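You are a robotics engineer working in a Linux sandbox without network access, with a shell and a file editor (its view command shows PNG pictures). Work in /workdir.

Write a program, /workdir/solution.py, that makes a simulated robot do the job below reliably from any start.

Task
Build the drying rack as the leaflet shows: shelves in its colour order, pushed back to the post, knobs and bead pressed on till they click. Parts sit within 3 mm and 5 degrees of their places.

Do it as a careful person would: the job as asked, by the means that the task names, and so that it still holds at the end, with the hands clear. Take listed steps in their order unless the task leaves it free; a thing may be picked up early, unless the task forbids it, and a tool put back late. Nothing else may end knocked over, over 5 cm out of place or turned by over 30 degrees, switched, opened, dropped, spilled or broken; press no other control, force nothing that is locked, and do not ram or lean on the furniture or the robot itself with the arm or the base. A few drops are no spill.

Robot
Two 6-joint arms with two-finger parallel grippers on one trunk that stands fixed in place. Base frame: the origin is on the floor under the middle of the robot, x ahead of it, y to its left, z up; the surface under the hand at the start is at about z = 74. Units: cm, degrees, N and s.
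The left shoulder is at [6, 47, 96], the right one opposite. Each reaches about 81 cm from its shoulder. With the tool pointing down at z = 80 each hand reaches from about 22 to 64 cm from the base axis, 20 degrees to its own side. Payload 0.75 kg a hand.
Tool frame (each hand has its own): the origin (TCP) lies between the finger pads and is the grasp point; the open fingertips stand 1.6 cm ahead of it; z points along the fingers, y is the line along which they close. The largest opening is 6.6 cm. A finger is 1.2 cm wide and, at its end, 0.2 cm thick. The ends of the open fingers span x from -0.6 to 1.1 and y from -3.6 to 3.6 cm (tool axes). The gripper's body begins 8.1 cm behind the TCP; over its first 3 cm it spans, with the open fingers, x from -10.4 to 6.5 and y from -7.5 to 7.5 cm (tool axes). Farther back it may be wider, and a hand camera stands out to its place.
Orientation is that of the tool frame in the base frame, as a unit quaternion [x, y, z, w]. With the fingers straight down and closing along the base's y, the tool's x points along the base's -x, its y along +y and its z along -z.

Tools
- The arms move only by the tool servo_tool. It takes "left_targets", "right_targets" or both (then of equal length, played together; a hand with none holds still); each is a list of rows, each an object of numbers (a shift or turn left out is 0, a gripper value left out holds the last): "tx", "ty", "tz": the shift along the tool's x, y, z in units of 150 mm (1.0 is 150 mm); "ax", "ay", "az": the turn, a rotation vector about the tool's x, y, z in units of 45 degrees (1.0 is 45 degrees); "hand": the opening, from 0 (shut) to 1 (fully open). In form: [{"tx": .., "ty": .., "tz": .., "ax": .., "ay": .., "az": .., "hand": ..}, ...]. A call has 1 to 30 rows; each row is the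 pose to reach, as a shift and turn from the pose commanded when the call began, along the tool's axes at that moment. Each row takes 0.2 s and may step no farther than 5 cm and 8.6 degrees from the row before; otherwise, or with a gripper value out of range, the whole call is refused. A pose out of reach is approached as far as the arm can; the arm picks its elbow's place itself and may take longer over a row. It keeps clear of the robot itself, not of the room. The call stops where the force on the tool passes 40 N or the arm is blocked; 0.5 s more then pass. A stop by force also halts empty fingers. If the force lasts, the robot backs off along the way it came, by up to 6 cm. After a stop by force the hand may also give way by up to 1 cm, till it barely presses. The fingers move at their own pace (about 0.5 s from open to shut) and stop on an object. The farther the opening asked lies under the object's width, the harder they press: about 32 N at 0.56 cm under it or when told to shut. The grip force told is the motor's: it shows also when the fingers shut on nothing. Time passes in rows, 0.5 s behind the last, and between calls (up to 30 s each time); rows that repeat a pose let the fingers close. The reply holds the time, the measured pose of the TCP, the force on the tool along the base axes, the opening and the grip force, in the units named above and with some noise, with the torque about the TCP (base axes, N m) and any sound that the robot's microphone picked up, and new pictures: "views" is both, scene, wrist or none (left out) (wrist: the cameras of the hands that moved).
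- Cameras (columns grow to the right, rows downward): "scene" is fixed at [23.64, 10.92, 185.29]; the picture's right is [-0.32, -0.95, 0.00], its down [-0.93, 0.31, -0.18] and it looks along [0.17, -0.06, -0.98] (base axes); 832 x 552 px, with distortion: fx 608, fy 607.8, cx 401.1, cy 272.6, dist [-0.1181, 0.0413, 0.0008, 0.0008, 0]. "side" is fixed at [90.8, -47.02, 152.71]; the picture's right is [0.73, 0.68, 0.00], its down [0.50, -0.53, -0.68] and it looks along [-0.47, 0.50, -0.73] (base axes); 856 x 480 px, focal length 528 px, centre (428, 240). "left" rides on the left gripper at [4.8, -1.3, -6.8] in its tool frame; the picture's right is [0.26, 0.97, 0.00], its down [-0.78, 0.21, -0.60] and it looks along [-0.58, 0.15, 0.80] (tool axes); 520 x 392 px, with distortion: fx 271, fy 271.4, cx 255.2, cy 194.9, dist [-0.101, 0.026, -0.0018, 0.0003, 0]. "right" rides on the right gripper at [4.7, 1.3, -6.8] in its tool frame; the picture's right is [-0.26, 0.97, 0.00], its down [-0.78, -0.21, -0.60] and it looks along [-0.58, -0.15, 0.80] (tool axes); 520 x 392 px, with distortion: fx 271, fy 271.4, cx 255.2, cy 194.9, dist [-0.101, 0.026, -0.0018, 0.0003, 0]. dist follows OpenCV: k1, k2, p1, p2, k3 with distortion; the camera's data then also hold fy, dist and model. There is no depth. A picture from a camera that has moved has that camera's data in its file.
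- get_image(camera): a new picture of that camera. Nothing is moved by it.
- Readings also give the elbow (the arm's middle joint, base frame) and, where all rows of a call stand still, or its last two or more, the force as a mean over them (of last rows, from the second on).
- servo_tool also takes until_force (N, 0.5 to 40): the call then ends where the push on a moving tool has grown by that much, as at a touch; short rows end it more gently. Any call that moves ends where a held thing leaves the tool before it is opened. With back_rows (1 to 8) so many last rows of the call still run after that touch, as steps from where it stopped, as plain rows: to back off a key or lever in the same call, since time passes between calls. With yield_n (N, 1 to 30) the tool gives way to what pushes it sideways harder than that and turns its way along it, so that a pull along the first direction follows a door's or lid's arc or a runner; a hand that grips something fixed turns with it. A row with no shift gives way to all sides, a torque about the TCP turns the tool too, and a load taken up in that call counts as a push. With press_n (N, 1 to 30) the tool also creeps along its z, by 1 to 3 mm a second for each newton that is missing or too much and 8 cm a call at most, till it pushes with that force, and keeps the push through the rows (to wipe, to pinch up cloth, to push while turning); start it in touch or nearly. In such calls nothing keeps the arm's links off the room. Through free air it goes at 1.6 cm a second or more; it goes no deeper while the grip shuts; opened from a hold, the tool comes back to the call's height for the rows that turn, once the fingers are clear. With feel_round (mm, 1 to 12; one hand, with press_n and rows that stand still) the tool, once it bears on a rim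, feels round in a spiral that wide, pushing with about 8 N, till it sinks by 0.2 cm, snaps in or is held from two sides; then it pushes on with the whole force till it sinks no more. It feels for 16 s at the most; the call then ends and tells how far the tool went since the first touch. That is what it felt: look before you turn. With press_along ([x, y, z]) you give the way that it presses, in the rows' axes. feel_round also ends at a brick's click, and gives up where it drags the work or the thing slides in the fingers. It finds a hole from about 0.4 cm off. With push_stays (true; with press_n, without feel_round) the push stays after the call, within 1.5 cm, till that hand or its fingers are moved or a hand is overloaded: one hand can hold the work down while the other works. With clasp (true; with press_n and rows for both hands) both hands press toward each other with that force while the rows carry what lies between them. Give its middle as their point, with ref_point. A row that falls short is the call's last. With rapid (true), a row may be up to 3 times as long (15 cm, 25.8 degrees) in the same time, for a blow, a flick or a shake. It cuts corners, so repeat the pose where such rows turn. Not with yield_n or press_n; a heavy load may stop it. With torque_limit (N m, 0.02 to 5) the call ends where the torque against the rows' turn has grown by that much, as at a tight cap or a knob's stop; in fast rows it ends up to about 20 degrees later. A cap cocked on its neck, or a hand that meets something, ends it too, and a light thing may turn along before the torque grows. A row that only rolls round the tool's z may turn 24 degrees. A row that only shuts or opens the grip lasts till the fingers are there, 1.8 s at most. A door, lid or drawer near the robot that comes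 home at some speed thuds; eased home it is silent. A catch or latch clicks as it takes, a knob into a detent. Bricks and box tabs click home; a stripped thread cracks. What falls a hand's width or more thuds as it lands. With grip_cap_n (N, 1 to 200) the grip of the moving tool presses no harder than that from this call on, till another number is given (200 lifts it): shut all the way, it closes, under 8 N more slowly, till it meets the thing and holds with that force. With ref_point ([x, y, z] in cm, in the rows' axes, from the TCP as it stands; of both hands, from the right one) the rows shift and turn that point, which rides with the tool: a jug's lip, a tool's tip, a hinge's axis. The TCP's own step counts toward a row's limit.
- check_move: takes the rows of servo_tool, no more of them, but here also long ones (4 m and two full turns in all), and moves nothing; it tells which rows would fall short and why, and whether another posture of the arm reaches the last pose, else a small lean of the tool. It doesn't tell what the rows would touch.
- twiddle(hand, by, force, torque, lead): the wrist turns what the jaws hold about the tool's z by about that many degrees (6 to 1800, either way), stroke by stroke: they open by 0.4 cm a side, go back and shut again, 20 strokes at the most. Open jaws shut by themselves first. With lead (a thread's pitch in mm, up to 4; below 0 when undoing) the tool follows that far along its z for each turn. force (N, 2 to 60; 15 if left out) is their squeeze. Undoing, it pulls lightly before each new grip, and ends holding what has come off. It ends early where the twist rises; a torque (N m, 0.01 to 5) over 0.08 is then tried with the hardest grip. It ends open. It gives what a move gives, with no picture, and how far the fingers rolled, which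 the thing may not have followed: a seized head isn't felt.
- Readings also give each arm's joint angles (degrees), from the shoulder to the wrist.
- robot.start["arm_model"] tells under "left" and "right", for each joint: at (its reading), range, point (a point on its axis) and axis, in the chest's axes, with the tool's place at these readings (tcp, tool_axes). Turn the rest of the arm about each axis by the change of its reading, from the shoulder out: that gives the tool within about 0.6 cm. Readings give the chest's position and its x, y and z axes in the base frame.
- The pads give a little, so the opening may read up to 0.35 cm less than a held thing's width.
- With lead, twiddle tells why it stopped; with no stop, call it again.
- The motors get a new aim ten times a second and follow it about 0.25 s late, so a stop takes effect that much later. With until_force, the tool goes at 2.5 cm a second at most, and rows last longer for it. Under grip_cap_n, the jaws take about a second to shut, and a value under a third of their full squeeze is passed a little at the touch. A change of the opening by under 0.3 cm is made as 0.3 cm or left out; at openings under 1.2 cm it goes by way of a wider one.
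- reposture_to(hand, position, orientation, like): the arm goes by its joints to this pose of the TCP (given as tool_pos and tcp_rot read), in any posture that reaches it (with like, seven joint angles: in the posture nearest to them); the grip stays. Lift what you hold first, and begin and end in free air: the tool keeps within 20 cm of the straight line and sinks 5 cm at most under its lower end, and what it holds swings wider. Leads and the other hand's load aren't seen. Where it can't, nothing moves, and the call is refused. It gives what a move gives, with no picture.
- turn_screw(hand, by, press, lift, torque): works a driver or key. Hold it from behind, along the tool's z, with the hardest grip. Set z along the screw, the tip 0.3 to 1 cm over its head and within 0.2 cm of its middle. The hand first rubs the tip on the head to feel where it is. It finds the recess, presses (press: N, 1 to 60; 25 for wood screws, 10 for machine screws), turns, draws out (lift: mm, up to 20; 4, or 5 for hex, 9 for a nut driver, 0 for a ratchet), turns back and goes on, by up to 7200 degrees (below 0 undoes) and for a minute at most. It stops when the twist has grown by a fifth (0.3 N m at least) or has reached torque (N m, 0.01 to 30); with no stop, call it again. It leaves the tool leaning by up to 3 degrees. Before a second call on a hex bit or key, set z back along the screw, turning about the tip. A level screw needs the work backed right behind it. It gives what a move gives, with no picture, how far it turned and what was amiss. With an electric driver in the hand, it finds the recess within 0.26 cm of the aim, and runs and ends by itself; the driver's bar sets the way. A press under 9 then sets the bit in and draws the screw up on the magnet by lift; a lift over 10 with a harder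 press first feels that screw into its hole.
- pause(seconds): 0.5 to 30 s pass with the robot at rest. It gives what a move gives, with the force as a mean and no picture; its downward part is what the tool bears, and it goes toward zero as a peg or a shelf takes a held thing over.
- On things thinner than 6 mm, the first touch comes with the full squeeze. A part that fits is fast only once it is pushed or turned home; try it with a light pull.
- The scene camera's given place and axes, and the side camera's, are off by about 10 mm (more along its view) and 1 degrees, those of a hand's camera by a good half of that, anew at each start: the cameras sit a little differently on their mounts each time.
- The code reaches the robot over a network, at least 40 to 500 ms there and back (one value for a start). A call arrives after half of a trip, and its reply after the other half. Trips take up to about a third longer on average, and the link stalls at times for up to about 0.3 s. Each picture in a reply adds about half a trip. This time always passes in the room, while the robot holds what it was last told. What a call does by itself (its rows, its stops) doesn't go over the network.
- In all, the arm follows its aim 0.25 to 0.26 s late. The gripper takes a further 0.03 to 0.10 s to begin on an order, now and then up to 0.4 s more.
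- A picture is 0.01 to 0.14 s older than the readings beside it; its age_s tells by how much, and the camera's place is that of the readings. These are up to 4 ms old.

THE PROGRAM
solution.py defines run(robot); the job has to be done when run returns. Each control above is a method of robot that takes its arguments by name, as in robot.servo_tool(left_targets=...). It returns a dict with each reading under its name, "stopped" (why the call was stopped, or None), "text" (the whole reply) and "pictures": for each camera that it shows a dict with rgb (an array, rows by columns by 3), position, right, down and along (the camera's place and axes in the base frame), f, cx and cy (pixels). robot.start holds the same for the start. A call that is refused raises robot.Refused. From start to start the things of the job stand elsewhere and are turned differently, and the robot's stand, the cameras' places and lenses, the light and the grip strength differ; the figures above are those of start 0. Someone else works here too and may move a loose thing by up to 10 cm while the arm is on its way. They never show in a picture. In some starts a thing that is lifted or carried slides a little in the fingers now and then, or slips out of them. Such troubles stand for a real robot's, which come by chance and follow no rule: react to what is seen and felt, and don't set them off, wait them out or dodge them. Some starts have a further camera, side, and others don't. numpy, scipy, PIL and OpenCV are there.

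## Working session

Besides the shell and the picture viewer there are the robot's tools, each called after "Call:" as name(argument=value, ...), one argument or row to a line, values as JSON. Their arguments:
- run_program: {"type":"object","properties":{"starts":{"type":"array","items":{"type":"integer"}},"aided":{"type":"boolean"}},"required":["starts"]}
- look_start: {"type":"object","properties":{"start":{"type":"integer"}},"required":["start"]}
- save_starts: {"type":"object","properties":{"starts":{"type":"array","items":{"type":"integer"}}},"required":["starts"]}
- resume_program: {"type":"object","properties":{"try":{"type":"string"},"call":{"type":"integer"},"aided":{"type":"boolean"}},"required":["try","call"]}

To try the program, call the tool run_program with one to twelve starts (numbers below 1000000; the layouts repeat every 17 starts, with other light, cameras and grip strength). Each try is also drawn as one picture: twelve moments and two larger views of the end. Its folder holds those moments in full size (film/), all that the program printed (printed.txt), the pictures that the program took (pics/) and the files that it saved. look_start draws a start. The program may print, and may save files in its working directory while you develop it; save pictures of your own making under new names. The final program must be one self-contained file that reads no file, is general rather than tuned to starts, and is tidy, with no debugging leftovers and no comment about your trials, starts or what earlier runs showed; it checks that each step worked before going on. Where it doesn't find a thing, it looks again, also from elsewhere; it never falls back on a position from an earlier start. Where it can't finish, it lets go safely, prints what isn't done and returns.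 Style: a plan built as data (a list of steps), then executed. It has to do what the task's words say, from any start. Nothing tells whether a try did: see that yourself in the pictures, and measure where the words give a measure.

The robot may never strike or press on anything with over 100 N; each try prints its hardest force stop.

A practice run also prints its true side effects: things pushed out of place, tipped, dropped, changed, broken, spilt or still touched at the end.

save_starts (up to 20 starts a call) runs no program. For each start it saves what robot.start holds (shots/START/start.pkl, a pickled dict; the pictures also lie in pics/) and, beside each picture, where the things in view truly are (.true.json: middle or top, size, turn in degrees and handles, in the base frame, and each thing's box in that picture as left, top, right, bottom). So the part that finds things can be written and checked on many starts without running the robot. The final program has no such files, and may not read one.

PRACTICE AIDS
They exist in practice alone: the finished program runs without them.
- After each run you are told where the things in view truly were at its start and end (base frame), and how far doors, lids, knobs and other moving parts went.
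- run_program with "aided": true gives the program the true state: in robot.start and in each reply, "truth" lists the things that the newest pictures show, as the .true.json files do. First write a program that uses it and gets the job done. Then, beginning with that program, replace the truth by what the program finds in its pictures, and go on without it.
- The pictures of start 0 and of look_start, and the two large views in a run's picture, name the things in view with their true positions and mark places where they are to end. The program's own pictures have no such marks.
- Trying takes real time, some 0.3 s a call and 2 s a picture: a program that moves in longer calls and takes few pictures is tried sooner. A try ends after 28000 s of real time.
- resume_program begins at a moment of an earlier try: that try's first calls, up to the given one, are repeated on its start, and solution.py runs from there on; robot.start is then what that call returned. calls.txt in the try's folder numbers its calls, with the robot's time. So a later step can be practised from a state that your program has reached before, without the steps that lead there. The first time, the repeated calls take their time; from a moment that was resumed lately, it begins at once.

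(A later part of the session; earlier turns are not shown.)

```bash
cd /workdir; cat src/i_eyes.py src/j_find.py
```

```text
# ------------------------------------------------------------------- seeing

SURE, FAINT = 0.5, 0.38
SHIFTED = spread((0.7, 0.7, 0.15), (2, 2, 7))
SLIPPED = spread((0.9, 0.05, 1.1), (1.5, 8, 1.5))


class Eyes:
    """Fits the things' shapes to pictures and tells the belief."""

    def __init__(self, robot, belief, arms):
        self.robot, self.belief, self.arms = robot, belief, arms
        self.to_tool, self.details, self.slack = {}, {}, {}
        for camera, picture in robot.start["pictures"].items():
            if camera in SIDE:
                self.to_tool[camera] = inv(camera_pose(picture)) @ tool_of(robot.start, camera)
                mount = find_mount(camera, [(View(picture), arms.opening[camera])])[0]
                belief.put(camera + " camera", mount, spread((0.03, 0.03, 0.06), 0.25), camera)
            else:
                T = camera_pose(picture)
                axes = twice(T[:3, :3])
                belief.put(camera + " camera", T, axes @ spread((1.0, 1.0, 1.8), 1.0) @ axes.T)

    def picture(self, camera):
        reply = self.robot.get_image(camera=camera)
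        picture = reply["pictures"][camera]
        self.arms.listen(reply)
        if camera in SIDE:
            self.arms.read_tool(camera, camera_pose(picture) @ self.to_tool[camera], self.belief.joints[camera])
        return View(picture)

    def screens(self, camera, members):
        """What may stand between a camera and some things."""
        belief, found = self.belief, []
        back = inv(belief.pose(camera + " camera"))
        for hand in SIDE:
            if hand == camera:
                found += finger_screens(belief.local[hand + " camera"], self.arms.opening[hand])
            else:
                found.append((arm_boxes(hand, self.arms.posture(hand), self.arms.opening[hand]), back, 0.1))
        return found + [(kind.shape, back @ belief.pose(other), -0.04) for other, kind in KINDS.items()
                        if other in belief.local and other not in (*members, *BOARDS)]

    def members(self, name):
        """The thing and all that is joined to it, with their poses on it."""
        return {other: self.belief.pose(other, name) for other in KINDS if self.belief.rides(other, name)}

    def mind(self, detail, name, members, middle, reach, cm):
        """Make a frame of the edges within reach of a point of a thing; they may lie so many cm off their place."""
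        self.details[detail] = members, middle, reach
        self.belief.put(detail, np.eye(4), spread(cm, 0.001), name)

    def in_fingers(self, name, cov):
        """The covariance of a held thing's pose that comes of its moving about the fingertips."""
        arm = lever(self.belief.local[name][:3, 3] - FINGERTIP)
        return arm @ cov @ arm.T

    def look(self, camera, *names):
        """Take a picture, and tell which of the things it shows where they are thought to be, or near there."""
        view = self.picture(camera)
        return {name for name in names if self.see(camera, view, name)}

    def see(self, camera, view, name):
        """True if the thing is found, False if it is missing, None if too little of it can be seen."""
        belief, eye = self.belief, camera + " camera"
        prior, doubt = belief.pose(name, eye), belief.doubt(name, eye)
        axes = twice(belief.pose(belief.parent[name], eye)[:3, :3])
        held = belief.parent[name] in SIDE
        slack = self.in_fingers(name, SLIPPED) if held else self.slack.get(name, SHIFTED)
        members, *within = self.details.get(name) or [self.members(name)]
        shape = Group([(KINDS[other].shape, T) for other, T in members.items()], *within)
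        screens = self.screens(camera, members)
        cov = doubt + spread(0.06, 0.2 if within else 0.5)
        match = fit_shape(view, shape, prior, cov, screens)
        if match is None:
            return None
        bold = not within and belief.holder(name) in (None, camera) and len(match.points) > 35
        if bold and match.support < SURE + (0.25 if held else 0.12):
            wide = doubt + axes @ slack @ axes.T
            other = fit_shape(view, shape, prior, wide, screens)
            if other is not None and other.support > match.support + 0.08 and len(other.points) > 30:
                match, cov = other, wide
        noise, back = self.noise(view, match), twice(match.pose[:3, :3].T)
        seen = belief.likeness(name, eye, back @ noise @ back.T)
        damp = np.linalg.inv(np.eye(6) + match.information @ noise * 0.16)
        information, doubt = damp @ match.information, belief.doubt(seen, eye)
        pull = damp @ ((match.information + np.linalg.inv(cov)) @ offset(prior, match.pose)
                       - match.information @ offset(prior, belief.pose(seen, eye)))
        surprise = pull @ np.linalg.lstsq(information + information @ doubt @ information, pull, rcond=1e-9)[0]
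        trace("see", camera, name, view, match, prior, surprise)
        if match.support < (FAINT if surprise < 25 else SURE if bold else np.inf):
            return False
        if surprise > 25:
            belief.loosen(name, slack)
        belief.learn(eye, seen, information, pull)
        return True

    @staticmethod
    def noise(view, match):
        """How far off a match may be because a picture shows edges a little beside the shape's."""
        middle = match.points.mean(0)
        far, sight = norm(middle), unit(middle)
        aside = match.points - np.outer(match.points @ sight, sight)
        _, sizes, ways = np.linalg.svd(aside / np.sqrt(len(aside)), full_matrices=False)
        size = match.points.std(0).sum() * 0.8
        wide, thin = (0.012 + 0.25 * far / view.focal[0]) / np.clip([size, 1.8 * sizes[1]], 0.2, size)
        axes = lever(match.pose[:3, 3] - middle) @ twice(frame((0, 0, 0), sight, ways[0])[:3, :3])
        across = 0.008 + 0.0006 * far
        return axes @ spread((across, across, far * (thin + 0.001)), 0.08 + 0.6 * np.array([thin, thin, wide]) / DEG) @ axes.T


def trace(*what):
    pass
# ------------------------------------------------------------------ finding

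CELL = 0.2
SQUARES = np.dstack(np.meshgrid(np.arange(22, 92, CELL), np.arange(-76, 76, CELL), indexing="ij"))
FACING = -90 * DEG
ICONS = [(-7.8, 17.0, 0), (5.7, 17.0, 0), (19.2, 17.0, 0), (-7.8, 8.4, 0)]


def tint(rgb):
    """A colour apart from its brightness: its red and its blue against its green."""
    level = np.log(rgb + 12.0)
    return level[..., [0, 2]] - level[..., [1]]


def alike(rgb, name):
    """How near colours are to a thing's, from 0 to 1. Paint keeps its hue in any light, but not its depth."""
    wanted = next(np.array(TINTS[word]) for word in name.split() if word in TINTS)
    (a, b), depth = unit(wanted), norm(wanted)
    along, across = np.moveaxis(tint(rgb) @ np.float32([[a, -b], [b, a]]), -1, 0)
    if depth > 0.55:
        near = np.clip(4 * (along / depth - 0.35), 0, 1) * np.exp(-0.5 * (across / (0.04 + 0.11 * np.abs(along))) ** 2)
    else:
        near = np.exp(-0.5 * (((along - depth) / (0.08 + 0.2 * depth)) ** 2 + (across / (0.08 + 0.1 * depth)) ** 2))
    return near.astype(np.float32)


def is_small(name):
    return KINDS[name].shape.radius < 2


def plan_of(view, camera, height):
    """A picture redrawn as a plan of the table at some height; it is black where the picture ends."""
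    P = apply(inv(camera), np.dstack([SQUARES, np.full(SQUARES.shape[:2], height)]))
    return View({"rgb": sample(view.rgb, view.project(P)) * view.shows(P)[..., None], "f": 1, "cx": 0, "cy": 0})


def from_above(shape, rest):
    """The level edges of a lying shape as seen from above, their tangents, and points spread over its top."""
    eye = apply(inv(rest), EZ * 500)
    points, tangents = shape.outline(eye)
    seen = np.flatnonzero(~shape.hides(eye, points, -0.025) & (np.abs(tangents @ rest[2, :3]) < 0.5))
    seen = seen[::len(seen) // 110 + 1]
    corners = apply(rest, shape.corners)
    inner = np.random.default_rng(0).uniform(corners.min(0), corners.max(0), (400, 3)) * [1, 1, 0] - EZ
    inner = inner[shape.hides(eye, apply(inv(rest), inner), -0.1)][:40]
    return apply(rest, points[seen]), tangents[seen] @ rest[:3, :3].T, inner


def peaks(scores, count, apart):
    """The places in a map of the highest scores that lie so many cells apart."""
    scores = scores.copy()
    for _ in range(count):
        i, j = np.unravel_index(scores.argmax(), scores.shape)
        yield i, j
        scores[max(i - apart, 0):i + apart + 1, max(j - apart, 0):j + apart + 1] = -np.inf


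def sweep_outline(view, camera, name, rest, yaws, count):
    """Slide a lying thing's outline and colour over the table: the best scores, with its poses over the floor."""
    shape, pad = KINDS[name].shape, 130
    points, tangents, inner = from_above(shape, rest)
    middle = np.r_[apply(rest, shape.centre)[:2], np.median(points[:, 2])]
    height = TABLE + middle[2] + (0 if name in BOARDS else BOARD / 2)
    plan = plan_of(view, camera, height)
    maps = np.concatenate([plan.edge_map(2) / len(points), [alike(plan.image, name) * plan.rgb.any(2) / len(inner)]])
    maps = np.pad(maps, ((0, 0), (pad, pad), (pad, pad)))
    maps = {(i, j): maps[:, i::2, j::2].copy() for i in (0, 1) for j in (0, 1)}
    rows, columns = SQUARES[::2, ::2].shape[:2]
    best, turned = np.zeros((2, rows, columns), np.float32)
    for yaw in np.arange(*yaws, 0.5 / shape.radius):
        R = about(2, yaw)
        bins = np.round((np.pi - yaw - np.arctan2(tangents[:, 1], tangents[:, 0])) / np.pi * View.BINS).astype(int) % View.BINS
        cells = np.round((np.r_[points, inner] - middle) @ R[:2].T / CELL).astype(int) + pad
        sums = np.zeros((2, rows, columns), np.float32)
        for k, (i, j) in zip([*bins, *[View.BINS] * len(inner)], cells):
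            sums[k // View.BINS] += maps[i % 2, j % 2][k, i // 2:i // 2 + rows, j // 2:j // 2 + columns]
        total = sums[0] * np.sqrt(sums[1])
        turned[total > best] = yaw
        best = np.maximum(best, total)
    return [(best[i, j], flat(*SQUARES[2 * i, 2 * j], 0, turned[i, j]) @ moved(rest, -middle * [1, 1, 0]))
            for i, j in peaks(best, count, int(shape.radius))]


def sweep_colour(view, camera, name, count):
    """Search the table for a lone spot of a thing's colour: the best scores, with its poses over the floor."""
    near = alike(plan_of(view, camera, TABLE + 1.3).image, name)
    x, y = np.mgrid[-14:15, -14:15] * CELL
    far, bearing = np.hypot(x, y), np.arctan2(y, x)
    sectors = [(far > 2.0) & (far < 2.7) & (np.cos(bearing - a * DEG) > 0.87) for a in range(0, 360, 45)]
    core, *around = [cv2.filter2D(near, -1, mask / mask.sum()) for mask in [far < 0.95, *sectors]]
    scores = cv2.GaussianBlur(core - 0.6 * np.max(around, 0) - np.mean(around, 0), (0, 0), 1.0)
    return [(scores[i, j], shift(*SQUARES[i, j]) @ KINDS[name].rests[0]) for i, j in peaks(scores, count, 9)]


def sweep_leaflet(view, camera):
    """The pose at which the leaflet's rim is brightest against what lies round it."""
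    sheet = KINDS["leaflet"].shape
    points, tangents = sheet.points[::20], sheet.tangents[::20]
    outward = np.cross(LEANING[:3, 2], tangents)
    white = np.log(cv2.GaussianBlur(cv2.dilate(view.image.min(2), np.ones((3, 3))), (0, 0), 1.5) + 12)
    grid = np.array([(x, y, TABLE) for x in np.arange(54, 84, 1.2) for y in np.arange(-36, 36, 1.2)])
    best = (-np.inf, None)
    for yaw in FACING + np.arange(-39, 40, 3) * DEG:
        rims = [apply(inv(camera), grid[:, None] + (points + outward * side) @ about(2, yaw).T) for side in (-1.0, 1.5)]
        inside, outside = [sample(white, view.project(P)) for P in rims]
        seen = view.shows(rims[1])
        scores = (np.clip(inside - outside, -0.35, 0.35) * seen).sum(1) / np.sqrt(seen.sum(1) + 10)
        if scores.max() > best[0]:
            best = scores.max(), flat(*grid[scores.argmax()], yaw)
    return best[1]


def colour_order(view, leaflet):
    """The colours of the knobs in the leaflet's steps, whose pose in the camera's frame is given; None if unclear."""
    patch = np.array([(x, y, 0) for x in np.linspace(-1, 1, 9) for y in np.linspace(-1, 1, 9)])
    P = apply(leaflet @ LEANING, np.array(ICONS)[:, None] + patch)
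    if not view.shows(P).all():
        return None
    rgb = sample(view.image, view.project(P))
    scores = {colour: np.sort(alike(rgb, colour))[:, -12:].mean(1) for colour in COLOURS}
    ranked = sorted((sum(scores[c][k] for k, c in enumerate(order)), order) for order in itertools.permutations(COLOURS))
    trace("note", "order %s %.2f" % (ranked[-1][1], ranked[-1][0] - ranked[-2][0]))
    return ranked[-1][1] if ranked[-1][0] > ranked[-2][0] + 0.3 else None


def clutter_in(view, camera):
    """The middles of the squares of the table, 4 cm wide, that something with a colour and a pattern of its own covers."""
    plan = plan_of(view, camera, TABLE + 4)
    seen, tints = plan.rgb.any(2), tint(plan.image)
    bare = np.median(tints[seen & (alike(plan.image, "table") > 0.3)], axis=0)
    other = cv2.blur(((np.linalg.norm(tints - bare, axis=2) > 0.11) & seen).astype(np.float32), (20, 20))
    pattern = cv2.blur(plan.edge_map(1).max(0), (30, 30))
    rows, columns = np.nonzero(((other > 0.5) & (pattern > 0.2))[10::20, 10::20])
    return np.c_[SQUARES[10::20, 10::20][rows, columns], np.full(len(rows), TABLE + 4)]


def overlap(view, name, T):
    """How well a small part's outline covers the patch of its colour, from 0 to 1; T is its pose in the camera's frame."""
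    corners = view.project(apply(T, KINDS[name].shape.corners))
    hull = ConvexHull(corners).equations
    grid = corners.mean(0) + np.dstack(np.mgrid[-20:21, -20:21]) * np.ptp(corners, axis=0).max() / 24
    inside = (grid @ hull[:, :2].T + hull[:, 2]).max(-1) < 0
    near = np.minimum(2 * alike(sample(view.image, grid), name), 1)
    return (near * inside).sum() / np.maximum(near, inside).sum()


def hole_shows(view, name, T):
    """Whether the end of a round part that faces the camera has a hole."""
    out = circle(1.0)[0]
    face = EZ * KINDS[name].shape.corners[:, 2].max() * np.sign(inv(T)[2, 3])
    core, ring = [sample(view.image, view.project(apply(T, face + out * r))[None])[0].sum(1) for r in (0.2, 0.68)]
    trace("hole", view, name, T, np.percentile(core, 30) / np.median(ring))
    return np.percentile(core, 30) < 0.7 * np.median(ring)
```

```bash
cd /workdir; cat src/k_hands.py
```

```text
# ------------------------------------------------------- taking and carrying

REST = np.array([30, -18, 112, 0, 80, 0]) * DEG
ASIDE = np.array([88, -16, 112, 0, 80, 0]) * DEG
HOVER = 5.5
SPARE = 1.3
LIFT = 3.0
AWKWARD = 5.0
UNSEEN = Boxes.of((26, 60, -80, 80, TABLE, 96), (60, 100, -45, 45, TABLE, 101))
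FLAT = spread((50, 50, 0.03), (0.1, 0.1, 500))


@dataclass
class Hold:
    """How a thing is taken: by which hand and grip, turned how where it lies and where it goes."""
    name: str
    hand: str
    grip: Grip
    take: np.ndarray
    put: np.ndarray


def backed(T, cm):
    return T @ shift(z=-cm)


def lifted(T):
    return [T, moved(T, EZ * LIFT)]


class Hands:
    """Moves that any step needs: getting about, looking, taking and letting go."""

    def __init__(self, robot):
        self.belief = Belief()
        self.arms = Arms(robot, self.belief)
        self.eyes = Eyes(robot, self.belief, self.arms)
        self.fixed, self.clutter = [FURNITURE, UNSEEN], Boxes.of()
        self.holds, self.latest, self.failed = {}, None, []

    def things(self):
        return [name for name in KINDS if name in self.belief.local]

    def boxes(self, name, origin=None):
        return KINDS[name].boxes.at(self.belief.pose(name, origin))

    def held(self, hand):
        return [name for name in self.things() if self.belief.holder(name) == hand]

    def arm(self, hand):
        return Boxes.join([arm_boxes(hand, self.arms.posture(hand), self.arms.opening[hand])]
                          + [self.boxes(name) for name in self.held(hand)])

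    def space(self, hand, opening, touch=(), without=(), more=(), alone=False):
        """What the arm has to keep clear of; alone leaves out the other arm and what either holds."""
        lying = [n for n in self.things() if not self.belief.holder(n) and n not in (*touch, *without)]
        obstacles = self.fixed + [self.clutter] + [self.boxes(n) for n in lying] + list(more) + ([] if alone else [self.arm(OTHER[hand])])
        load = [] if alone else [self.boxes(n, hand) for n in self.held(hand)]
        return Space(hand, opening, obstacles, [self.boxes(n) for n in touch], Boxes.join(load) if load else None)

    def go(self, hand, q, opening=None):
        """Take the arm to a posture along a clear route."""
        if q is None:
            raise Trouble("out of the %s arm's reach" % hand)
        start = self.arms.posture(hand)
        if joint_way(start, q) < 0.5 and opening is None:
            return
        width = max(self.arms.opening[hand], opening or 0)
        route = self.space(hand, width).route(start, q)
        if route is None and not self.held(OTHER[hand]) and not self.resting(OTHER[hand]):
            self.rest(OTHER[hand])
            route = self.space(hand, width).route(start, q)
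        if route is None:
            raise NoWay("no clear way for the %s arm" % hand)
        self.arms.follow(hand, route, opening, 0.8 if self.held(hand) else 1.2)

    def travel(self, hand, goal, opening=None):
        self.go(hand, posture(hand, goal), opening)

    def rest(self, hand, where=REST):
        self.go(hand, where * [-SIDE[hand], 1, 1, 1, 1, 1])

    def resting(self, hand):
        return any(joint_way(self.arms.posture(hand), q * [-SIDE[hand], 1, 1, 1, 1, 1]) < 4 for q in (REST, ASIDE))

    def sweep(self, hand, poses, opening):
        """The room that an arm takes up at some tool poses."""
        postures = [posture(hand, T) for T in poses]
        return Boxes.join([arm_boxes(hand, q, opening) for q in postures if q is not None])

    def make_way(self, hand, poses):
        """Put the other arm to rest if it stands where this one is to work."""
        if not self.held(OTHER[hand]) and self.arm(OTHER[hand]).room(self.sweep(hand, poses, OPEN)).min() < 2.5:
            self.rest(OTHER[hand])

    def viewpoints(self, hand, points, far, way=None, avoid=(), screens=()):
        """Postures from which the hand's camera sees the points, the best first.

        The first points count most; way is the wanted line of sight, and the longer, the more it is wanted.
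        """
        points = np.reshape(points, (-1, 3))
        middle, mount = points.mean(0), self.belief.local[hand + " camera"]
        outward = math.atan2(*(middle - shoulder(hand))[1::-1])
        sight = mount[:3, :3] @ unit([0, -0.3, 1])
        leans = [(0, 0), (20, 180)] + [(tilt, swing) for tilt in (20, 40, 60) for swing in (-50, -25, 0, 25, 50)]
        tilt, swing, roll, cm = np.array([(*lean, roll, cm) for lean in leans for roll in range(0, 360, 20)
                                          for cm in (far, far * 1.25, far * 1.55)]).T
        R = about(2, outward + swing * DEG) @ about(1, np.pi - tilt * DEG) @ about(2, roll * DEG)
        found, good = postures_for(hand, pose(middle - R @ mount[:3, 3] - R @ sight * cm[:, None], R))
        costs = 0.5 * strain(found) + joint_way(self.arms.posture(hand), found) / 60 + (cm / far - 1) * 1.5
        costs += 0 if way is None else 6 * (norm(way) - R @ sight @ way)
        found, costs = found[good], costs[good]
        if not len(found):
            return []
        room = self.space(hand, OPEN, more=avoid).room(found)
        blocks = Boxes.join([self.boxes(n) for n in self.things() if n not in BOARDS
                             and self.belief.holder(n) is None] + list(screens))
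        good = []
        for cost, q, left in zip(costs, found, room):
            if left >= SAFE_GAP:
                T = forward(hand, q)
                eye = apply(T, mount[:3, 3])
                near = points + unit(eye - points) * 0.6
                hidden = Boxes.join([blocks, finger_boxes(OPEN - 1).at(T), finger_boxes(OPEN).at(T)]).hides(eye, near, -0.05)
                seen = apply(inv(T @ mount), points)
                hidden |= (np.abs(seen[:, :2]) > seen[:, 2:] * [0.85, 0.66]).any(1)
                lost = np.average(hidden, weights=1 / (1.0 + np.arange(len(points))))
                if lost < 0.6:
                    good.append((cost + 8 * lost, q))
        return [q for _, q in sorted(good, key=lambda item: item[0])]

    def watch(self, hand, points, far=18, way=None, avoid=(), screens=()):
        """Take the hand's camera to where it sees the points; False if there is no such place."""
        for q in self.viewpoints(hand, points, far, way, avoid, screens)[:2]:
            try:
                self.go(hand, q, OPEN)
                return True
            except NoWay:
                continue
        return False

    @staticmethod
    def rate(space, tools):
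        """How much each line of tool poses is disliked, without bound if it cannot be had; it is entered at its first."""
        _, across, down = np.moveaxis(tools[..., 0, 2, :3], -1, 0)
        postures, good = line_postures(space.hand, np.concatenate([backed(tools[..., :1, :, :], HOVER * 0.8), tools], -3))
        strains = strain(postures)
        costs = strains[..., 1] + 0.4 * strains.max(-1) + 6 * np.abs(across)
        good = good[..., -1] & (np.abs(across) < 0.5) & (down < -0.4)
        if good.any():
            rooms = space.rooms(postures[good].reshape(-1, 6)).reshape(3, good.sum(), -1).min(2)
            costs[good] += 2 * np.maximum(0.1 - rooms[0], 0) + 1.2 * np.maximum(1.6 - rooms[1:].min(0), 0) ** 2
            good[good] = rooms.min(0) > 0
        return np.where(good, costs, np.inf)

    def options(self, name, path, hands=tuple(SIDE), more=(), without=()):
        """The ways to hold a thing at path[0] and along the other poses: cost and turn by hand and grip."""
        kind, found = KINDS[name], {}
        opening = min(OPEN, max(grip.width for grip in kind.grips) + SPARE)
        tools = np.array(path) @ (np.array(kind.turns) @ np.array([[grip.tool] for grip in kind.grips]))[:, :, None]
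        for hand in hands:
            space = self.space(hand, opening, without=[name, *without], more=more, alone=True)
            space.all = Boxes.join([space.all, kind.boxes.at(path[0])])
            for number, costs in enumerate(self.rate(space, tools)):
                if np.isfinite(costs.min()):
                    grip = kind.grips[number]
                    shun = sum(1.0 + 1.5 * (hold.grip is grip) for hold in self.failed if (hold.name, hold.hand) == (name, hand))
                    found[hand, number] = costs.min() + grip.cost / 2 + shun / 2, kind.turns[costs.argmin()]
        return found

    def ground(self, points):
        """The height of the table or board under each point."""
        on = [(np.abs(apply(inv(self.belief.pose(n)), points)[..., :2]) < BOARD_HALF).all(-1)
              for n in BOARDS if n in self.belief.local]
        return TABLE + BOARD * np.any(on, axis=0)

    def spots(self, name):
        """Poses in which the thing can be set down, clear of all else and near to either hand."""
        kind, found = KINDS[name], []
        others = Boxes.join([self.clutter] + [self.boxes(n)[int(n in BOARDS):] for n in self.things()
                                                                if not self.belief.rides(n, name)])
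        grid = np.array([(x, y, 0) for x in np.arange(30, 58, 2.0) for y in np.arange(-50, 51, 2.0)])
        outline = kind.shape.corners - kind.shape.centre
        for rest in kind.rests:
            spins = len(kind.turns) > 4 and abs(rest[2, 2]) > 0.9
            for R in [turn(EZ, a * DEG) @ rest for a in range(0, 1 if spins else 360, 45)]:
                under = self.ground(grid[:, None] + (outline + unit(outline) * 0.8) @ R[:3, :3].T)
                middle = apply(R, kind.shape.centre) * [1, 1, 0]
                poses = np.array([moved(R, p - middle + EZ * z) for p, z in zip(grid, under[:, 0])])
                room = kind.boxes.at(poses).room(others).reshape(len(poses), -1).min(1)
                costs = np.linalg.norm(grid - [[(40, 16, 0)], [(40, -16, 0)], [(34, 0, 0)]], axis=2) - 6 * room
                costs[:, (room < 0.8) | (np.ptp(under, axis=1) > 0)] = np.inf
                found += [poses[index] for index in set(costs.argmin(1)) if np.isfinite(costs.min())]
        return found

    def choose(self, name, path, hands=tuple(SIDE), more=()):
        """How to take a thing toward path[0], and where to set it down on the way if one hold will not do."""
        places = [self.belief.pose(name), None]
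        options = [self.options(name, lifted(places[0])), self.options(name, path, hands, more)]

        def best(i, j):
            return min([(options[i][key][0] + options[j][key][0], key) for key in options[i] if key in options[j]],
                       default=(np.inf, None))

        if best(0, 1)[0] > AWKWARD and options[0] and options[1]:
            places += self.spots(name)
            options += [self.options(name, lifted(T)) for T in places[2:]]
        stops = shortest_path([[best(i, j)[0] + AWKWARD * 0.7 for j in range(len(places))] for i in range(len(places))])
        if stops is None:
            raise Trouble("no hand can take the %s to its place (%d, %d)" % (name, len(options[0]), len(options[1])))
        hand, number = key = best(0, stops[1])[1]
        take, put = options[0][key][1], options[stops[1]][key][1]
        trace("note", "choice %s %s cost %.1f grip %d stops %d" % (name, hand, best(0, stops[1])[0], number, len(stops)))
        return Hold(name, hand, KINDS[name].grips[number], take, put @ inv(take)), places[stops[1]]

    def pinch(self, hold):
        """Bring the fingers to a thing, by sight, and shut them on it."""
        name, hand, arms, width = hold.name, hold.hand, self.arms, hold.grip.width

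        def goal():
            return self.belief.pose(name) @ hold.take @ hold.grip.tool

        self.make_way(hand, [goal(), backed(goal(), HOVER)])
        for _ in range(3):
            before = goal()
            self.travel(hand, backed(before, HOVER * 0.8), OPEN)
            if not self.eyes.look(hand, name):
                raise Missing(name)
            if gap(before, goal())[0] < 1.2 and gap(before, goal())[1] < 10 * DEG:
                break
        arms.line(hand, backed(goal(), 3.0), 0.9, min(OPEN, width + self.spare(name)))
        arms.line(hand, backed(goal(), 1.7), 0.7, point=FINGERTIP)
        arms.settle(hand, backed(goal(), 1.6), FINGERTIP, goal()[:3, 2], 0.1)
        arms.line(hand, goal(), 0.6, free=False, point=FINGERTIP)
        trace("miss", "take", arms.miss(hand, goal(), FINGERTIP))
        if 0.35 < norm(arms.miss(hand, goal(), FINGERTIP)) < 0.8:
            arms.line(hand, goal(), 0.3, free=False, point=FINGERTIP)
        if norm(arms.miss(hand, goal(), FINGERTIP)) > 0.45:
            arms.line(hand, backed(goal(), HOVER * 0.8), free=False)
            self.belief.loosen(name, SHIFTED / 4)
            raise Trouble("the fingers did not get down to the " + name)
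        arms.settle(hand, goal(), FINGERTIP, goal()[:3, 2], 0.12, 1)
        found = arms.grip(hand, 0)
        trace("note", "grip %s %.2f for %.2f, force %s" % (name, found, width, arms.reply[hand + "_gripper_force"]))
        if not width - 0.6 < found < width + 0.3:
            arms.grip(hand, width + self.spare(name))
            arms.line(hand, backed(arms.tool(hand), HOVER * 0.8))
            self.belief.loosen(name, SHIFTED)
            raise Trouble("the fingers did not shut on the %s as they should" % name)

    def take(self, hold):
        """Pinch a thing; from now on it rides with the hand."""
        name, self.latest = hold.name, hold
        self.pinch(hold)
        self.holds[name] = hold
        self.belief.attach(name, hold.hand)
        self.belief.loosen(name, self.eyes.in_fingers(name, spread((0.03, 0.1, 0.03), (1.0, 0.7, 1.0))))
        self.centre_in_fingers(name, inv(hold.take @ hold.grip.tool))

    @staticmethod
    def spare(name):
        return 0.55 if name == "base" else SPARE

    def centre_in_fingers(self, name, planned):
        """Shut fingers have the thing midway between them, with its faces along theirs."""
        belief = self.belief
        now = belief.local[name]
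        rows = lever(FINGERTIP - now[:3, 3])
        d = rows @ offset(now, planned)
        information = np.diag([0, 1 / 0.03 ** 2, 0, 1 / (0.8 * DEG) ** 2, 0, 1 / (0.8 * DEG) ** 2])
        belief.learn(belief.parent[name], name, rows.T @ information @ rows, rows.T @ information @ d)

    def lift(self, hold):
        """Raise a thing clear of where it lay, and see how it sits in the fingers."""
        height = self.belief.pose(hold.name)[2, 3] + LIFT
        for _ in range(3):
            rise = height - self.belief.pose(hold.name)[2, 3]
            if rise < 0.6:
                break
            self.arms.line(hold.hand, moved(self.arms.tool(hold.hand), EZ * rise), 0.8, free=False)
            self.eyes.look(hold.hand, hold.name)

    def set_down(self, hold, place):
        """Put a held thing down on the table or a board."""
        hand = hold.hand

        def goal(high):
            return moved(place @ hold.put @ inv(self.belief.local[hold.name]), EZ * high)

        self.make_way(hand, [goal(0), goal(LIFT)])
        self.travel(hand, goal(LIFT))
        self.eyes.look(hand, hold.name)
        self.arms.line(hand, goal(0.8), 0.8)
        self.arms.line(hand, goal(-0.15), 0.3, free=False)
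        self.let_go(hold)
        self.belief.loosen(hold.name, spread(0.3, 5))
        self.belief.assume(None, hold.name, place @ hold.put, FLAT)
        self.arms.grip(hand, OPEN)
        if not self.eyes.look(hand, hold.name):
            raise Missing(hold.name)

    def touch(self, name, point, way, hands=tuple(SIDE), more=(), depth=0.0):
        """Bring shut fingers along a way to a point of a thing, and so far on; tell the hand and its foremost point."""
        tools = np.array([frame((0, 0, 0), math.sin(tilt) * heading(swing) - math.cos(tilt) * EZ, flip * heading(swing + np.pi / 2))
                          for tilt in np.arange(0, 61, 10) * DEG for swing in np.arange(24) * 15 * DEG for flip in (1, -1)])
        tools = tools[(tools[:, :3, 2] @ way > 0.4) & (np.abs(tools[:, :3, 1] @ way) < 0.4)]
        tips = FINGERTIP + np.outer(np.clip(1.5 * tools[:, :3, 0] @ way, -0.49, 0.49), EX)
        tools[:, :3, 3] = -np.einsum("nij,nj->ni", tools[:, :3, :3], tips)

        def lines(shorts):
            return np.stack([moved(tools, apply(self.belief.pose(name), point) - way * d) for d in shorts], 1)

        riders = [other for other in self.things() if self.belief.rides(other, name)]
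        costs = {hand: self.rate(self.space(hand, 0, riders, more=more, alone=True), lines([1.5, 0]))
                 + 0.05 * joint_way(self.arms.posture(hand), postures_for(hand, lines([0])[:, 0])[0])
                 + 2 * (1 - tools[:, :3, 2] @ way) for hand in hands}
        hand = min(costs, key=lambda key: costs[key].min())
        best = costs[hand].argmin()
        if not np.isfinite(costs[hand][best]):
            raise Trouble("no hand can push the " + name)
        start = lines([2.5])[best, 0]
        if len(hands) > 1:
            self.make_way(hand, [start, backed(start, HOVER)])
        self.travel(hand, backed(start, 1.5), OPEN)
        self.eyes.look(hand, name)
        self.arms.grip(hand, 0)
        start, near, end = lines([2.0, 0.7, -depth])[best]
        self.arms.line(hand, start, 0.8)
        self.arms.line(hand, near, 0.6, point=tips[best])
        self.arms.settle(hand, near, tips[best], way, 0.15, 1)
        self.arms.line(hand, end, 0.25, free=False, point=tips[best])
        trace("miss", "poke", self.arms.miss(hand, end, tips[best]))
        return hand, tips[best]

    def draw_back(self, hand, way):
        """Take shut fingers away from what they have pushed along a way, and open them."""
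        self.arms.line(hand, backed(moved(self.arms.tool(hand), -way * 2.2), 2.0), 0.8, free=False)
        self.arms.grip(hand, OPEN)

    def let_go(self, hold, parent=None):
        """Leave a held thing where it is."""
        del self.holds[hold.name]
        self.belief.attach(hold.name, parent)
        self.belief.loosen(hold.name, spread(0.08, 1.0))
        self.withdraw(hold)

    def withdraw(self, hold):
        """Open the fingers and draw them back."""
        hand = hold.hand
        self.arms.grip(hand, min(OPEN, hold.grip.width + self.spare(hold.name)))
        self.arms.line(hand, backed(self.arms.tool(hand), HOVER * 0.75), 1.0, free=False)


class NoWay(Trouble):
    """An arm cannot get to where it is wanted."""


class Missing(Trouble):
    """A thing is not where it was thought to be."""

    def __init__(self, name):
        super().__init__("the %s is not where it was" % name)
        self.name = name
```

```bash
cd /workdir; cat src/l_seek.py src/n_job.py
```

```text
# ------------------------------------------------------- looking for things

LOOKOUTS = [(x, y * side, TABLE) for y in (14, 44) for x in (40, 60) for side in SIDE.values()]
GUESSED = spread((0.4, 0.4, 0.6), (3, 3, 2.5))
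LIES = [np.eye(3)] + [about(2, yaw * DEG) @ about(0, tilt * DEG) for tilt, step in ((22, 60), (90, 15))
                      for yaw in range(0, 360 if tilt < 90 else 180, step)]


class Seeker(Hands):
    """Finds things: at the start, and when they have been moved or have fallen."""

    def __init__(self, robot):
        super().__init__(robot)
        self.overhead = [camera for camera in ("scene", "side") if camera in robot.start["pictures"]]
        self.decoys, self.lost, self.unexamined = [], set(), set()

    def free_hands(self, point):
        """The hands that hold nothing, the nearest to a point first."""
        return sorted((hand for hand in SIDE if not self.held(hand)), key=lambda hand: norm(point - shoulder(hand)))

    def stand_aside(self):
        for hand in self.free_hands(np.zeros(3)):
            self.rest(hand, ASIDE)

    def approach(self, points, far, way=None):
        """Bring some hand's camera to where it sees the points, and tell which."""
        for hand in self.free_hands(np.reshape(points, (-1, 3)).mean(0)):
            self.make_way(hand, [pose(np.reshape(points, (-1, 3)).mean(0) + EZ * far / 2, UPSIDE_DOWN[:3, :3])])
            if self.watch(hand, points, far, way):
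                return hand
        return None

    def pictures(self, *places):
        """Pictures to search: from above with the arms aside, then from the hands, over some places and all about."""
        for camera in self.overhead * 2:
            self.stand_aside()
            yield camera, self.eyes.picture(camera)
        for place in (*places, *LOOKOUTS):
            hand = self.approach(np.array(place), 28, -EZ)
            if hand:
                yield hand, self.eyes.picture(hand)

    def guesses(self, camera, view, name):
        """Where a picture may show a thing that lies about: how likely each pose is, and the pose."""
        eye, kind = self.belief.pose(camera + " camera"), KINDS[name]
        if name == "leaflet":
            return [(1.0, sweep_leaflet(view, eye))]
        if name in BOARDS:
            found = sweep_outline(view, eye, name, np.eye(4), (FACING - 0.5, FACING + 0.5), 6)
            return [(score, moved(T, EZ * TABLE)) for score, T in found if T[1, 3] * SIDE[name.split()[0]] > 0]
        if is_small(name):
            found = sweep_colour(view, eye, name, 8)
        else:
            flip = shift(*kind.shape.centre) @ turn(EX if name == "rod" else EZ, np.pi) @ shift(*-kind.shape.centre)
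            found = [(score, T @ other) for rest in kind.rests for score, T in sweep_outline(view, eye, name, rest, (0, 2 * np.pi), 4)
                     for other in ([np.eye(4), flip] if name in ("base", "rod") else [np.eye(4)])]
            if name in HOLDERS:
                found.append((0.4, moved(self.belief.pose(HOLDERS[name][0]) @ HOLDERS[name][1], -EZ * (TABLE + BOARD))))
        others = Boxes.join(self.boxes(n) for n in self.things() if n not in BOARDS and not self.belief.rides(n, name)
                            and (not is_small(name) or n == "leaflet" or n.split()[0] == name.split()[0]))
        kept = []
        for score, T in found:
            place = apply(T, kind.shape.centre) * [1, 1, 0]
            place[2] = self.ground(place)
            if not others.hides(eye[:3, 3], place[None], 0.3 * is_small(name))[0]:
                score -= 0.5 * sum(norm((place - decoy)[:2]) < 2.0 for other, decoy in self.decoys if other == name)
                kept.append((score - 0.5 * self.clutter.hides(eye[:3, 3], place[None], 2.0)[0], moved(T, EZ * place[2])))
        return kept

    def spot(self, camera, view, name, least=0.15):
        """Search a picture for a thing, and take it into the belief if it is there."""
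        belief, eye = self.belief, camera + " camera"
        found, back = self.guesses(camera, view, name), inv(belief.pose(eye))
        if not is_small(name):
            axes, screens = twice(back[:3, :3]), self.eyes.screens(camera, [name])
            fits = [(score, fit_shape(view, KINDS[name].shape, back @ T, axes @ GUESSED @ axes.T * (6 if name == "leaflet" else 1), screens))
                    for score, T in found]
            found = [(score * 0.5 + match.support - 0.65, belief.pose(eye) @ match.pose) for score, match in fits
                     if match is not None and match.support > SURE and len(match.points) > 30 and score > 0.15]
        score, T = max(found, key=lambda item: item[0], default=(-np.inf, None))
        trace("spot", camera, name, sorted([round(float(s), 2) for s, _ in found])[::-1][:3], T)
        if score < least * is_small(name):
            return False
        belief.put(name, back @ T, spread(0.5, 1) if is_small(name) else spread(1.0, 2), eye)
        belief.attach(name, None)
        if name in ("base", "leaflet", *BOARDS):
            level = flat(*T[:2, 3], TABLE + KINDS[name].rests[0][2, 3], yaw_of(T))
            belief.assume(None, name, level, FLAT * (25 if name == "leaflet" else 1))
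        if is_small(name):
            self.unexamined.add(name)
        else:
            self.eyes.see(camera, view, name)
        return True

    def find(self, name):
        """Look for a thing until it is found, first where it last was."""
        last = [apply(self.belief.pose(name), KINDS[name].shape.centre)[:2].tolist() + [TABLE]] if name in self.belief.local else []
        for camera, view in self.pictures(*last):
            if self.spot(camera, view, name) and (not is_small(name) or self.examine(name)):
                return
        raise Trouble("the %s cannot be found" % name)

    def survey(self):
        """See where everything is. Knobs that are hidden now are looked for when their turn comes."""
        belief = self.belief
        self.stand_aside()
        view = self.eyes.picture("scene")
        hidden = [name for name in (*BOARDS, "leaflet", "base", *[colour + " shelf" for colour in COLOURS])
                  if not self.spot("scene", view, name)]
        for name in hidden:
            self.find(name)
        for name, (board, T) in HOLDERS.items():
            belief.put(name, T, spread((0.15, 0.15, 0.05), (0.5, 0.5, 1.5)), board)
            belief.attach(name, None)
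        for name in HOLDERS:
            if not is_small(name) and self.eyes.see("scene", view, name) is False:
                belief.loosen(name, SHIFTED)
        self.note_clutter(view)
        for colour in COLOURS:
            self.spot("scene", view, colour + " knob", 0.55)
        self.fixed = [FURNITURE]
        for hand in SIDE:
            if self.watch(hand, apply(belief.pose("base"), KINDS["base"].shape.corners[::3]), 26):
                self.eyes.look(hand, "base", hand + " board")
            self.rest(hand)

    def review(self):
        """The loose things that a picture from above shows to be gone from their places."""
        self.stand_aside()
        view = self.eyes.picture("scene")
        return [name for name in self.things() if self.belief.parent[name] is None and name != "leaflet"
                and not is_small(name) and "panel" not in name and self.eyes.see("scene", view, name) is False]

    def note_clutter(self, view):
        """Mind what else lies on the table, beyond the boards."""
        eye = self.belief.pose("scene camera")
        places = clutter_in(view, eye)
        left, right = [self.belief.pose(board)[1, 3] for board in BOARDS]
        known = Boxes.join([self.boxes(name) for name in self.things()] + [self.arm(hand) for hand in SIDE])
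        places = places[~known.hides(eye[:3, 3], places, 2.0) & (np.abs(places[:, 0] - 55) < 26)
                        & ((places[:, 1] > left + BOARD_HALF[0] + 2) | (places[:, 1] < right - BOARD_HALF[0] - 2))]
        self.clutter = Boxes.of(*[(x - 2, x + 2, y - 2, y + 2, TABLE, TABLE + 9) for x, y, _ in places])

    def read_leaflet(self):
        """The colours of the shelves from the lowest up."""
        for camera in (*self.overhead, *SIDE):
            if camera in SIDE:
                T = self.belief.pose("leaflet") @ LEANING
                self.rest(OTHER[camera])
                self.watch(camera, apply(T, ICONS), 32, -T[:3, 2])
            view = self.eyes.picture(camera)
            if self.eyes.see(camera, view, "leaflet"):
                order = colour_order(view, self.belief.pose("leaflet", camera + " camera"))
                if order:
                    return order
        raise Trouble("the leaflet cannot be read")

    def close_up(self, name, way):
        """Look at a small round part from near by: for each way that it may lie, how well that fits, and the fit."""
        belief, middle = self.belief, self.belief.pose(name)[:3, 3]
        hand = self.approach(middle + np.array([(0, 0, 0.9), (1, 0, 0), (-1, 0, 0), (0, 1, 0), (0, -1, 0)]), 16, way)
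        if not hand:
            return None
        view, eye = self.eyes.picture(hand), hand + " camera"
        self.eyes.see(hand, view, min(BOARDS, key=lambda board: norm(belief.pose(board)[:3, 3] - middle)))
        spots = [T[:3, 3] + EZ * TABLE for score, T in sweep_colour(view, belief.pose(eye), name, 4) if score > 0.2]
        middle = min(spots, key=lambda spot: norm(spot - middle), default=None)
        if middle is None or norm(middle - belief.pose(name)[:3, 3]) > 5:
            return None
        back, screens = inv(belief.pose(eye)), self.eyes.screens(hand, [name])
        sight = middle + EZ * 0.4 - belief.pose(eye)[:3, 3]
        middle = middle + EZ * 0.4 + sight / sight[2] * (self.ground(middle) - TABLE - 0.3)
        fits = [fit_shape(view, KINDS[name].shape, back @ pose(middle, R), spread(0.3, 5), screens, 2) for R in LIES]
        scores = np.array([(m.support - 0.004 * m.cost + overlap(view, name, m.pose)) / 2 if m else 0 for m in fits])
        trace("note", "fits %s" % scores)
        return (hand, view, scores, fits) if scores.max() > 0.62 else None

    def examine(self, name):
        """See how a small round part lies and at which end its hole is; False if it is not there."""
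        belief, looks, way = self.belief, [], -EZ
        axes = np.array(LIES)[:, :, 2]
        for attempt in range(4):
            look = self.close_up(name, way)
            if not look and not looks:
                self.decoys.append((name, belief.pose(name)[:3, 3]))
                return False
            looks += [look] if look else []
            scores = np.sum([scores for _, _, scores, _ in looks], axis=0) + 0.04 * (axes[:, 2] > 0.99)
            best = scores.argmax()
            slants = [unit(inv(fits[best].pose)[:3, 3])[2] if fits[best] else 0 for *_, fits in looks]
            clearest = np.abs(slants).argmax()
            _, view, _, fits = looks[clearest]
            flip = UPSIDE_DOWN if hole_shows(view, name, fits[best].pose) == (slants[clearest] > 0) else np.eye(4)
            if look and look[3][best]:
                hand, view, _, fits = look
                belief.put(name, fits[best].pose @ flip, spread(0.4, 5), hand + " camera")
                belief.attach(name, None)
                self.settle(name)
                self.eyes.see(hand, view, name)
            lead = scores[best] - scores[np.abs(axes @ axes[best]) < 0.75].max()
            trace("note", "lie %d lead %.2f slant %.2f" % (best, lead, slants[clearest]))
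            if abs(slants[clearest]) > 0.55 and lead > 0.05:
                break
            outward = unit((belief.pose(name)[:3, 3] - shoulder(looks[0][0])) * [1, 1, 0])
            level = axes[best] * np.sign(axes[best] @ outward) if axes[best][2] < 0.5 else outward
            way = 3 * unit(level * (-1) ** attempt - 0.8 * EZ)
        self.unexamined.discard(name)
        self.clutter = self.clutter[np.linalg.norm(self.clutter.centres[:, :2] - belief.pose(name)[:2, 3], axis=1) > 4.5]
        return True

    def settle(self, name):
        """Take it that a small round part lies on the table or a board, unless it is seen well above them."""
        T = self.belief.pose(name)
        upright = abs(T[2, 2]) > 0.7
        rest = self.ground(T[:3, 3]) + KINDS[name].shape.corners[:, 2 if upright else 0].max()
        if T[2, 3] < rest + 1.3:
            level = frame(np.r_[T[:2, 3], rest], EZ * np.sign(T[2, 2]) if upright else T[:3, 2] * [1, 1, 0], T[:3, 1] + 1e-6)
            tilted = gap(T, level)[1] > 12 * DEG
            self.belief.assume(None, name, level, spread((50, 50, 0.3), (8, 8, 500)) if tilted else spread((50, 50, 0.15), (2, 2, 500)))
# ------------------------------------------------------------------- the job

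ATTEMPTS = 8


class Worker(Builder):
    """Carries out steps, and after a trouble gets to where the step can be tried again."""

    def perform(self, step):
        """Try a step until it is done; the last trouble is returned if it cannot be."""
        trouble, self.latest = None, None
        for attempt in range(ATTEMPTS):
            try:
                if trouble:
                    self.recover(trouble, attempt)
                step.action(self, *step.arguments)
                return None
            except Trouble as new:
                trouble = new
                print("%s: %s" % (step.text, trouble))
                trace("trouble", trouble)
        return trouble

    def recover(self, trouble, attempt):
        """Free the hands, and find again what has fallen or been moved. Every other time, start with a new hold."""
        if isinstance(trouble, Missing):
            self.lost.add(trouble.name)
        elif self.latest and attempt > 1:
            self.failed.append(self.latest)
        if attempt > 2:
            self.clutter = Boxes.of()
        for hand in self.free_hands(np.zeros(3)):
            self.retreat(hand)
        for hold in list(self.holds.values()):
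            self.rescue(hold, attempt % 2 == 0)
        if self.lost:
            self.lost.update(self.review())
        for name in sorted(self.lost, key=lambda name: (name not in BOARDS, name != "base")):
            self.find(name)
            self.lost.remove(name)

    def retreat(self, hand):
        """Draw an empty hand back from whatever it is close to."""
        if self.space(hand, self.arms.opening[hand]).room([self.arms.posture(hand)])[0] < 1.0:
            self.arms.grip(hand, self.arms.opening[hand] + 0.6)
            self.arms.line(hand, backed(self.arms.tool(hand), HOVER * 0.75), 1.0, free=False)
        self.arms.grip(hand, OPEN)

    def rescue(self, hold, put_down):
        """See what has become of a held thing, draw it out of its seat, and put it down if that is wanted."""
        name, hand, belief = hold.name, hold.hand, self.belief
        gone = self.arms.grip(hand, 0) < min(0.5, hold.grip.width - 0.4)
        if self.engaged and gone and self.short(hold) < self.seats[name].gates[0].short - 0.4:
            self.leave(hold, [hand])
            if self.eyes.look(hand, name):
                return
            belief.attach(name, None)
        elif gone or name == "base":
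            self.let_go(hold)
        if name not in self.holds:
            self.engaged = None
            self.arms.grip(hand, OPEN)
            self.lost.add(name)
            return
        if self.engaged:
            self.along(hold, np.linspace(self.short(hold), self.seats[name].shorts()[-1], 14)[1:])
            self.engaged = None
        belief.loosen(name, self.eyes.in_fingers(name, SLIPPED * 2))
        if not self.eyes.look(hand, name) or put_down:
            self.put_aside(hold)

    def put_aside(self, hold):
        """Put a held thing down where there is room for it, or back into its holder."""
        name = hold.name
        places = self.spots(name)
        if name in HOLDERS:
            places.insert(0, self.belief.pose(HOLDERS[name][0]) @ HOLDERS[name][1])
        space = self.space(hold.hand, hold.grip.width + SPARE, alone=True)
        for place in places:
            turns = np.array(KINDS[name].turns)
            costs = self.rate(space, np.array(lifted(place)) @ (turns @ inv(self.belief.local[name]))[:, None])
            if np.isfinite(costs.min()):
                hold.put = turns[costs.argmin()]
                return self.set_down(hold, place)
        return None

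    def give_up(self):
        """Let go safely, and take the hands away."""
        for action in [lambda hold=hold: self.rescue(hold, True) for hold in self.holds.values()] + [
                lambda hand=hand: self.retreat(hand) for hand in SIDE] + [self.stand_aside]:
            try:
                action()
            except Trouble as trouble:
                print("while letting go: %s" % trouble)


@dataclass
class Step:
    text: str
    action: object
    arguments: tuple = ()


PLAN = [
    Step("look over the table", Worker.survey),
    Step("read the leaflet", Worker.take_order),
    Step("set the base straight", Worker.square_base),
    *[Step("fit the " + name, Worker.fit, (name,)) for name in ("left panel", "right panel", "post", "yoke", "rod")],
    Step("press the bead on", Worker.fit_bead),
    *[step for level in range(len(RAILS)) for step in (Step("slide shelf %d in" % (level + 1), Worker.fit_shelf, (level,)),
                                                       Step("press knob %d on" % (level + 1), Worker.fit_knob, (level,)))],
    Step("check the rack", Worker.check),
    Step("take the hands away", Worker.stand_aside),
]


def run(robot):
    worker = Worker(robot)
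    for number, step in enumerate(PLAN):
        if worker.perform(step):
            worker.give_up()
            print("Not done: " + "; ".join(left.text for left in PLAN[number:]))
            return
    print("The rack is built.")
```

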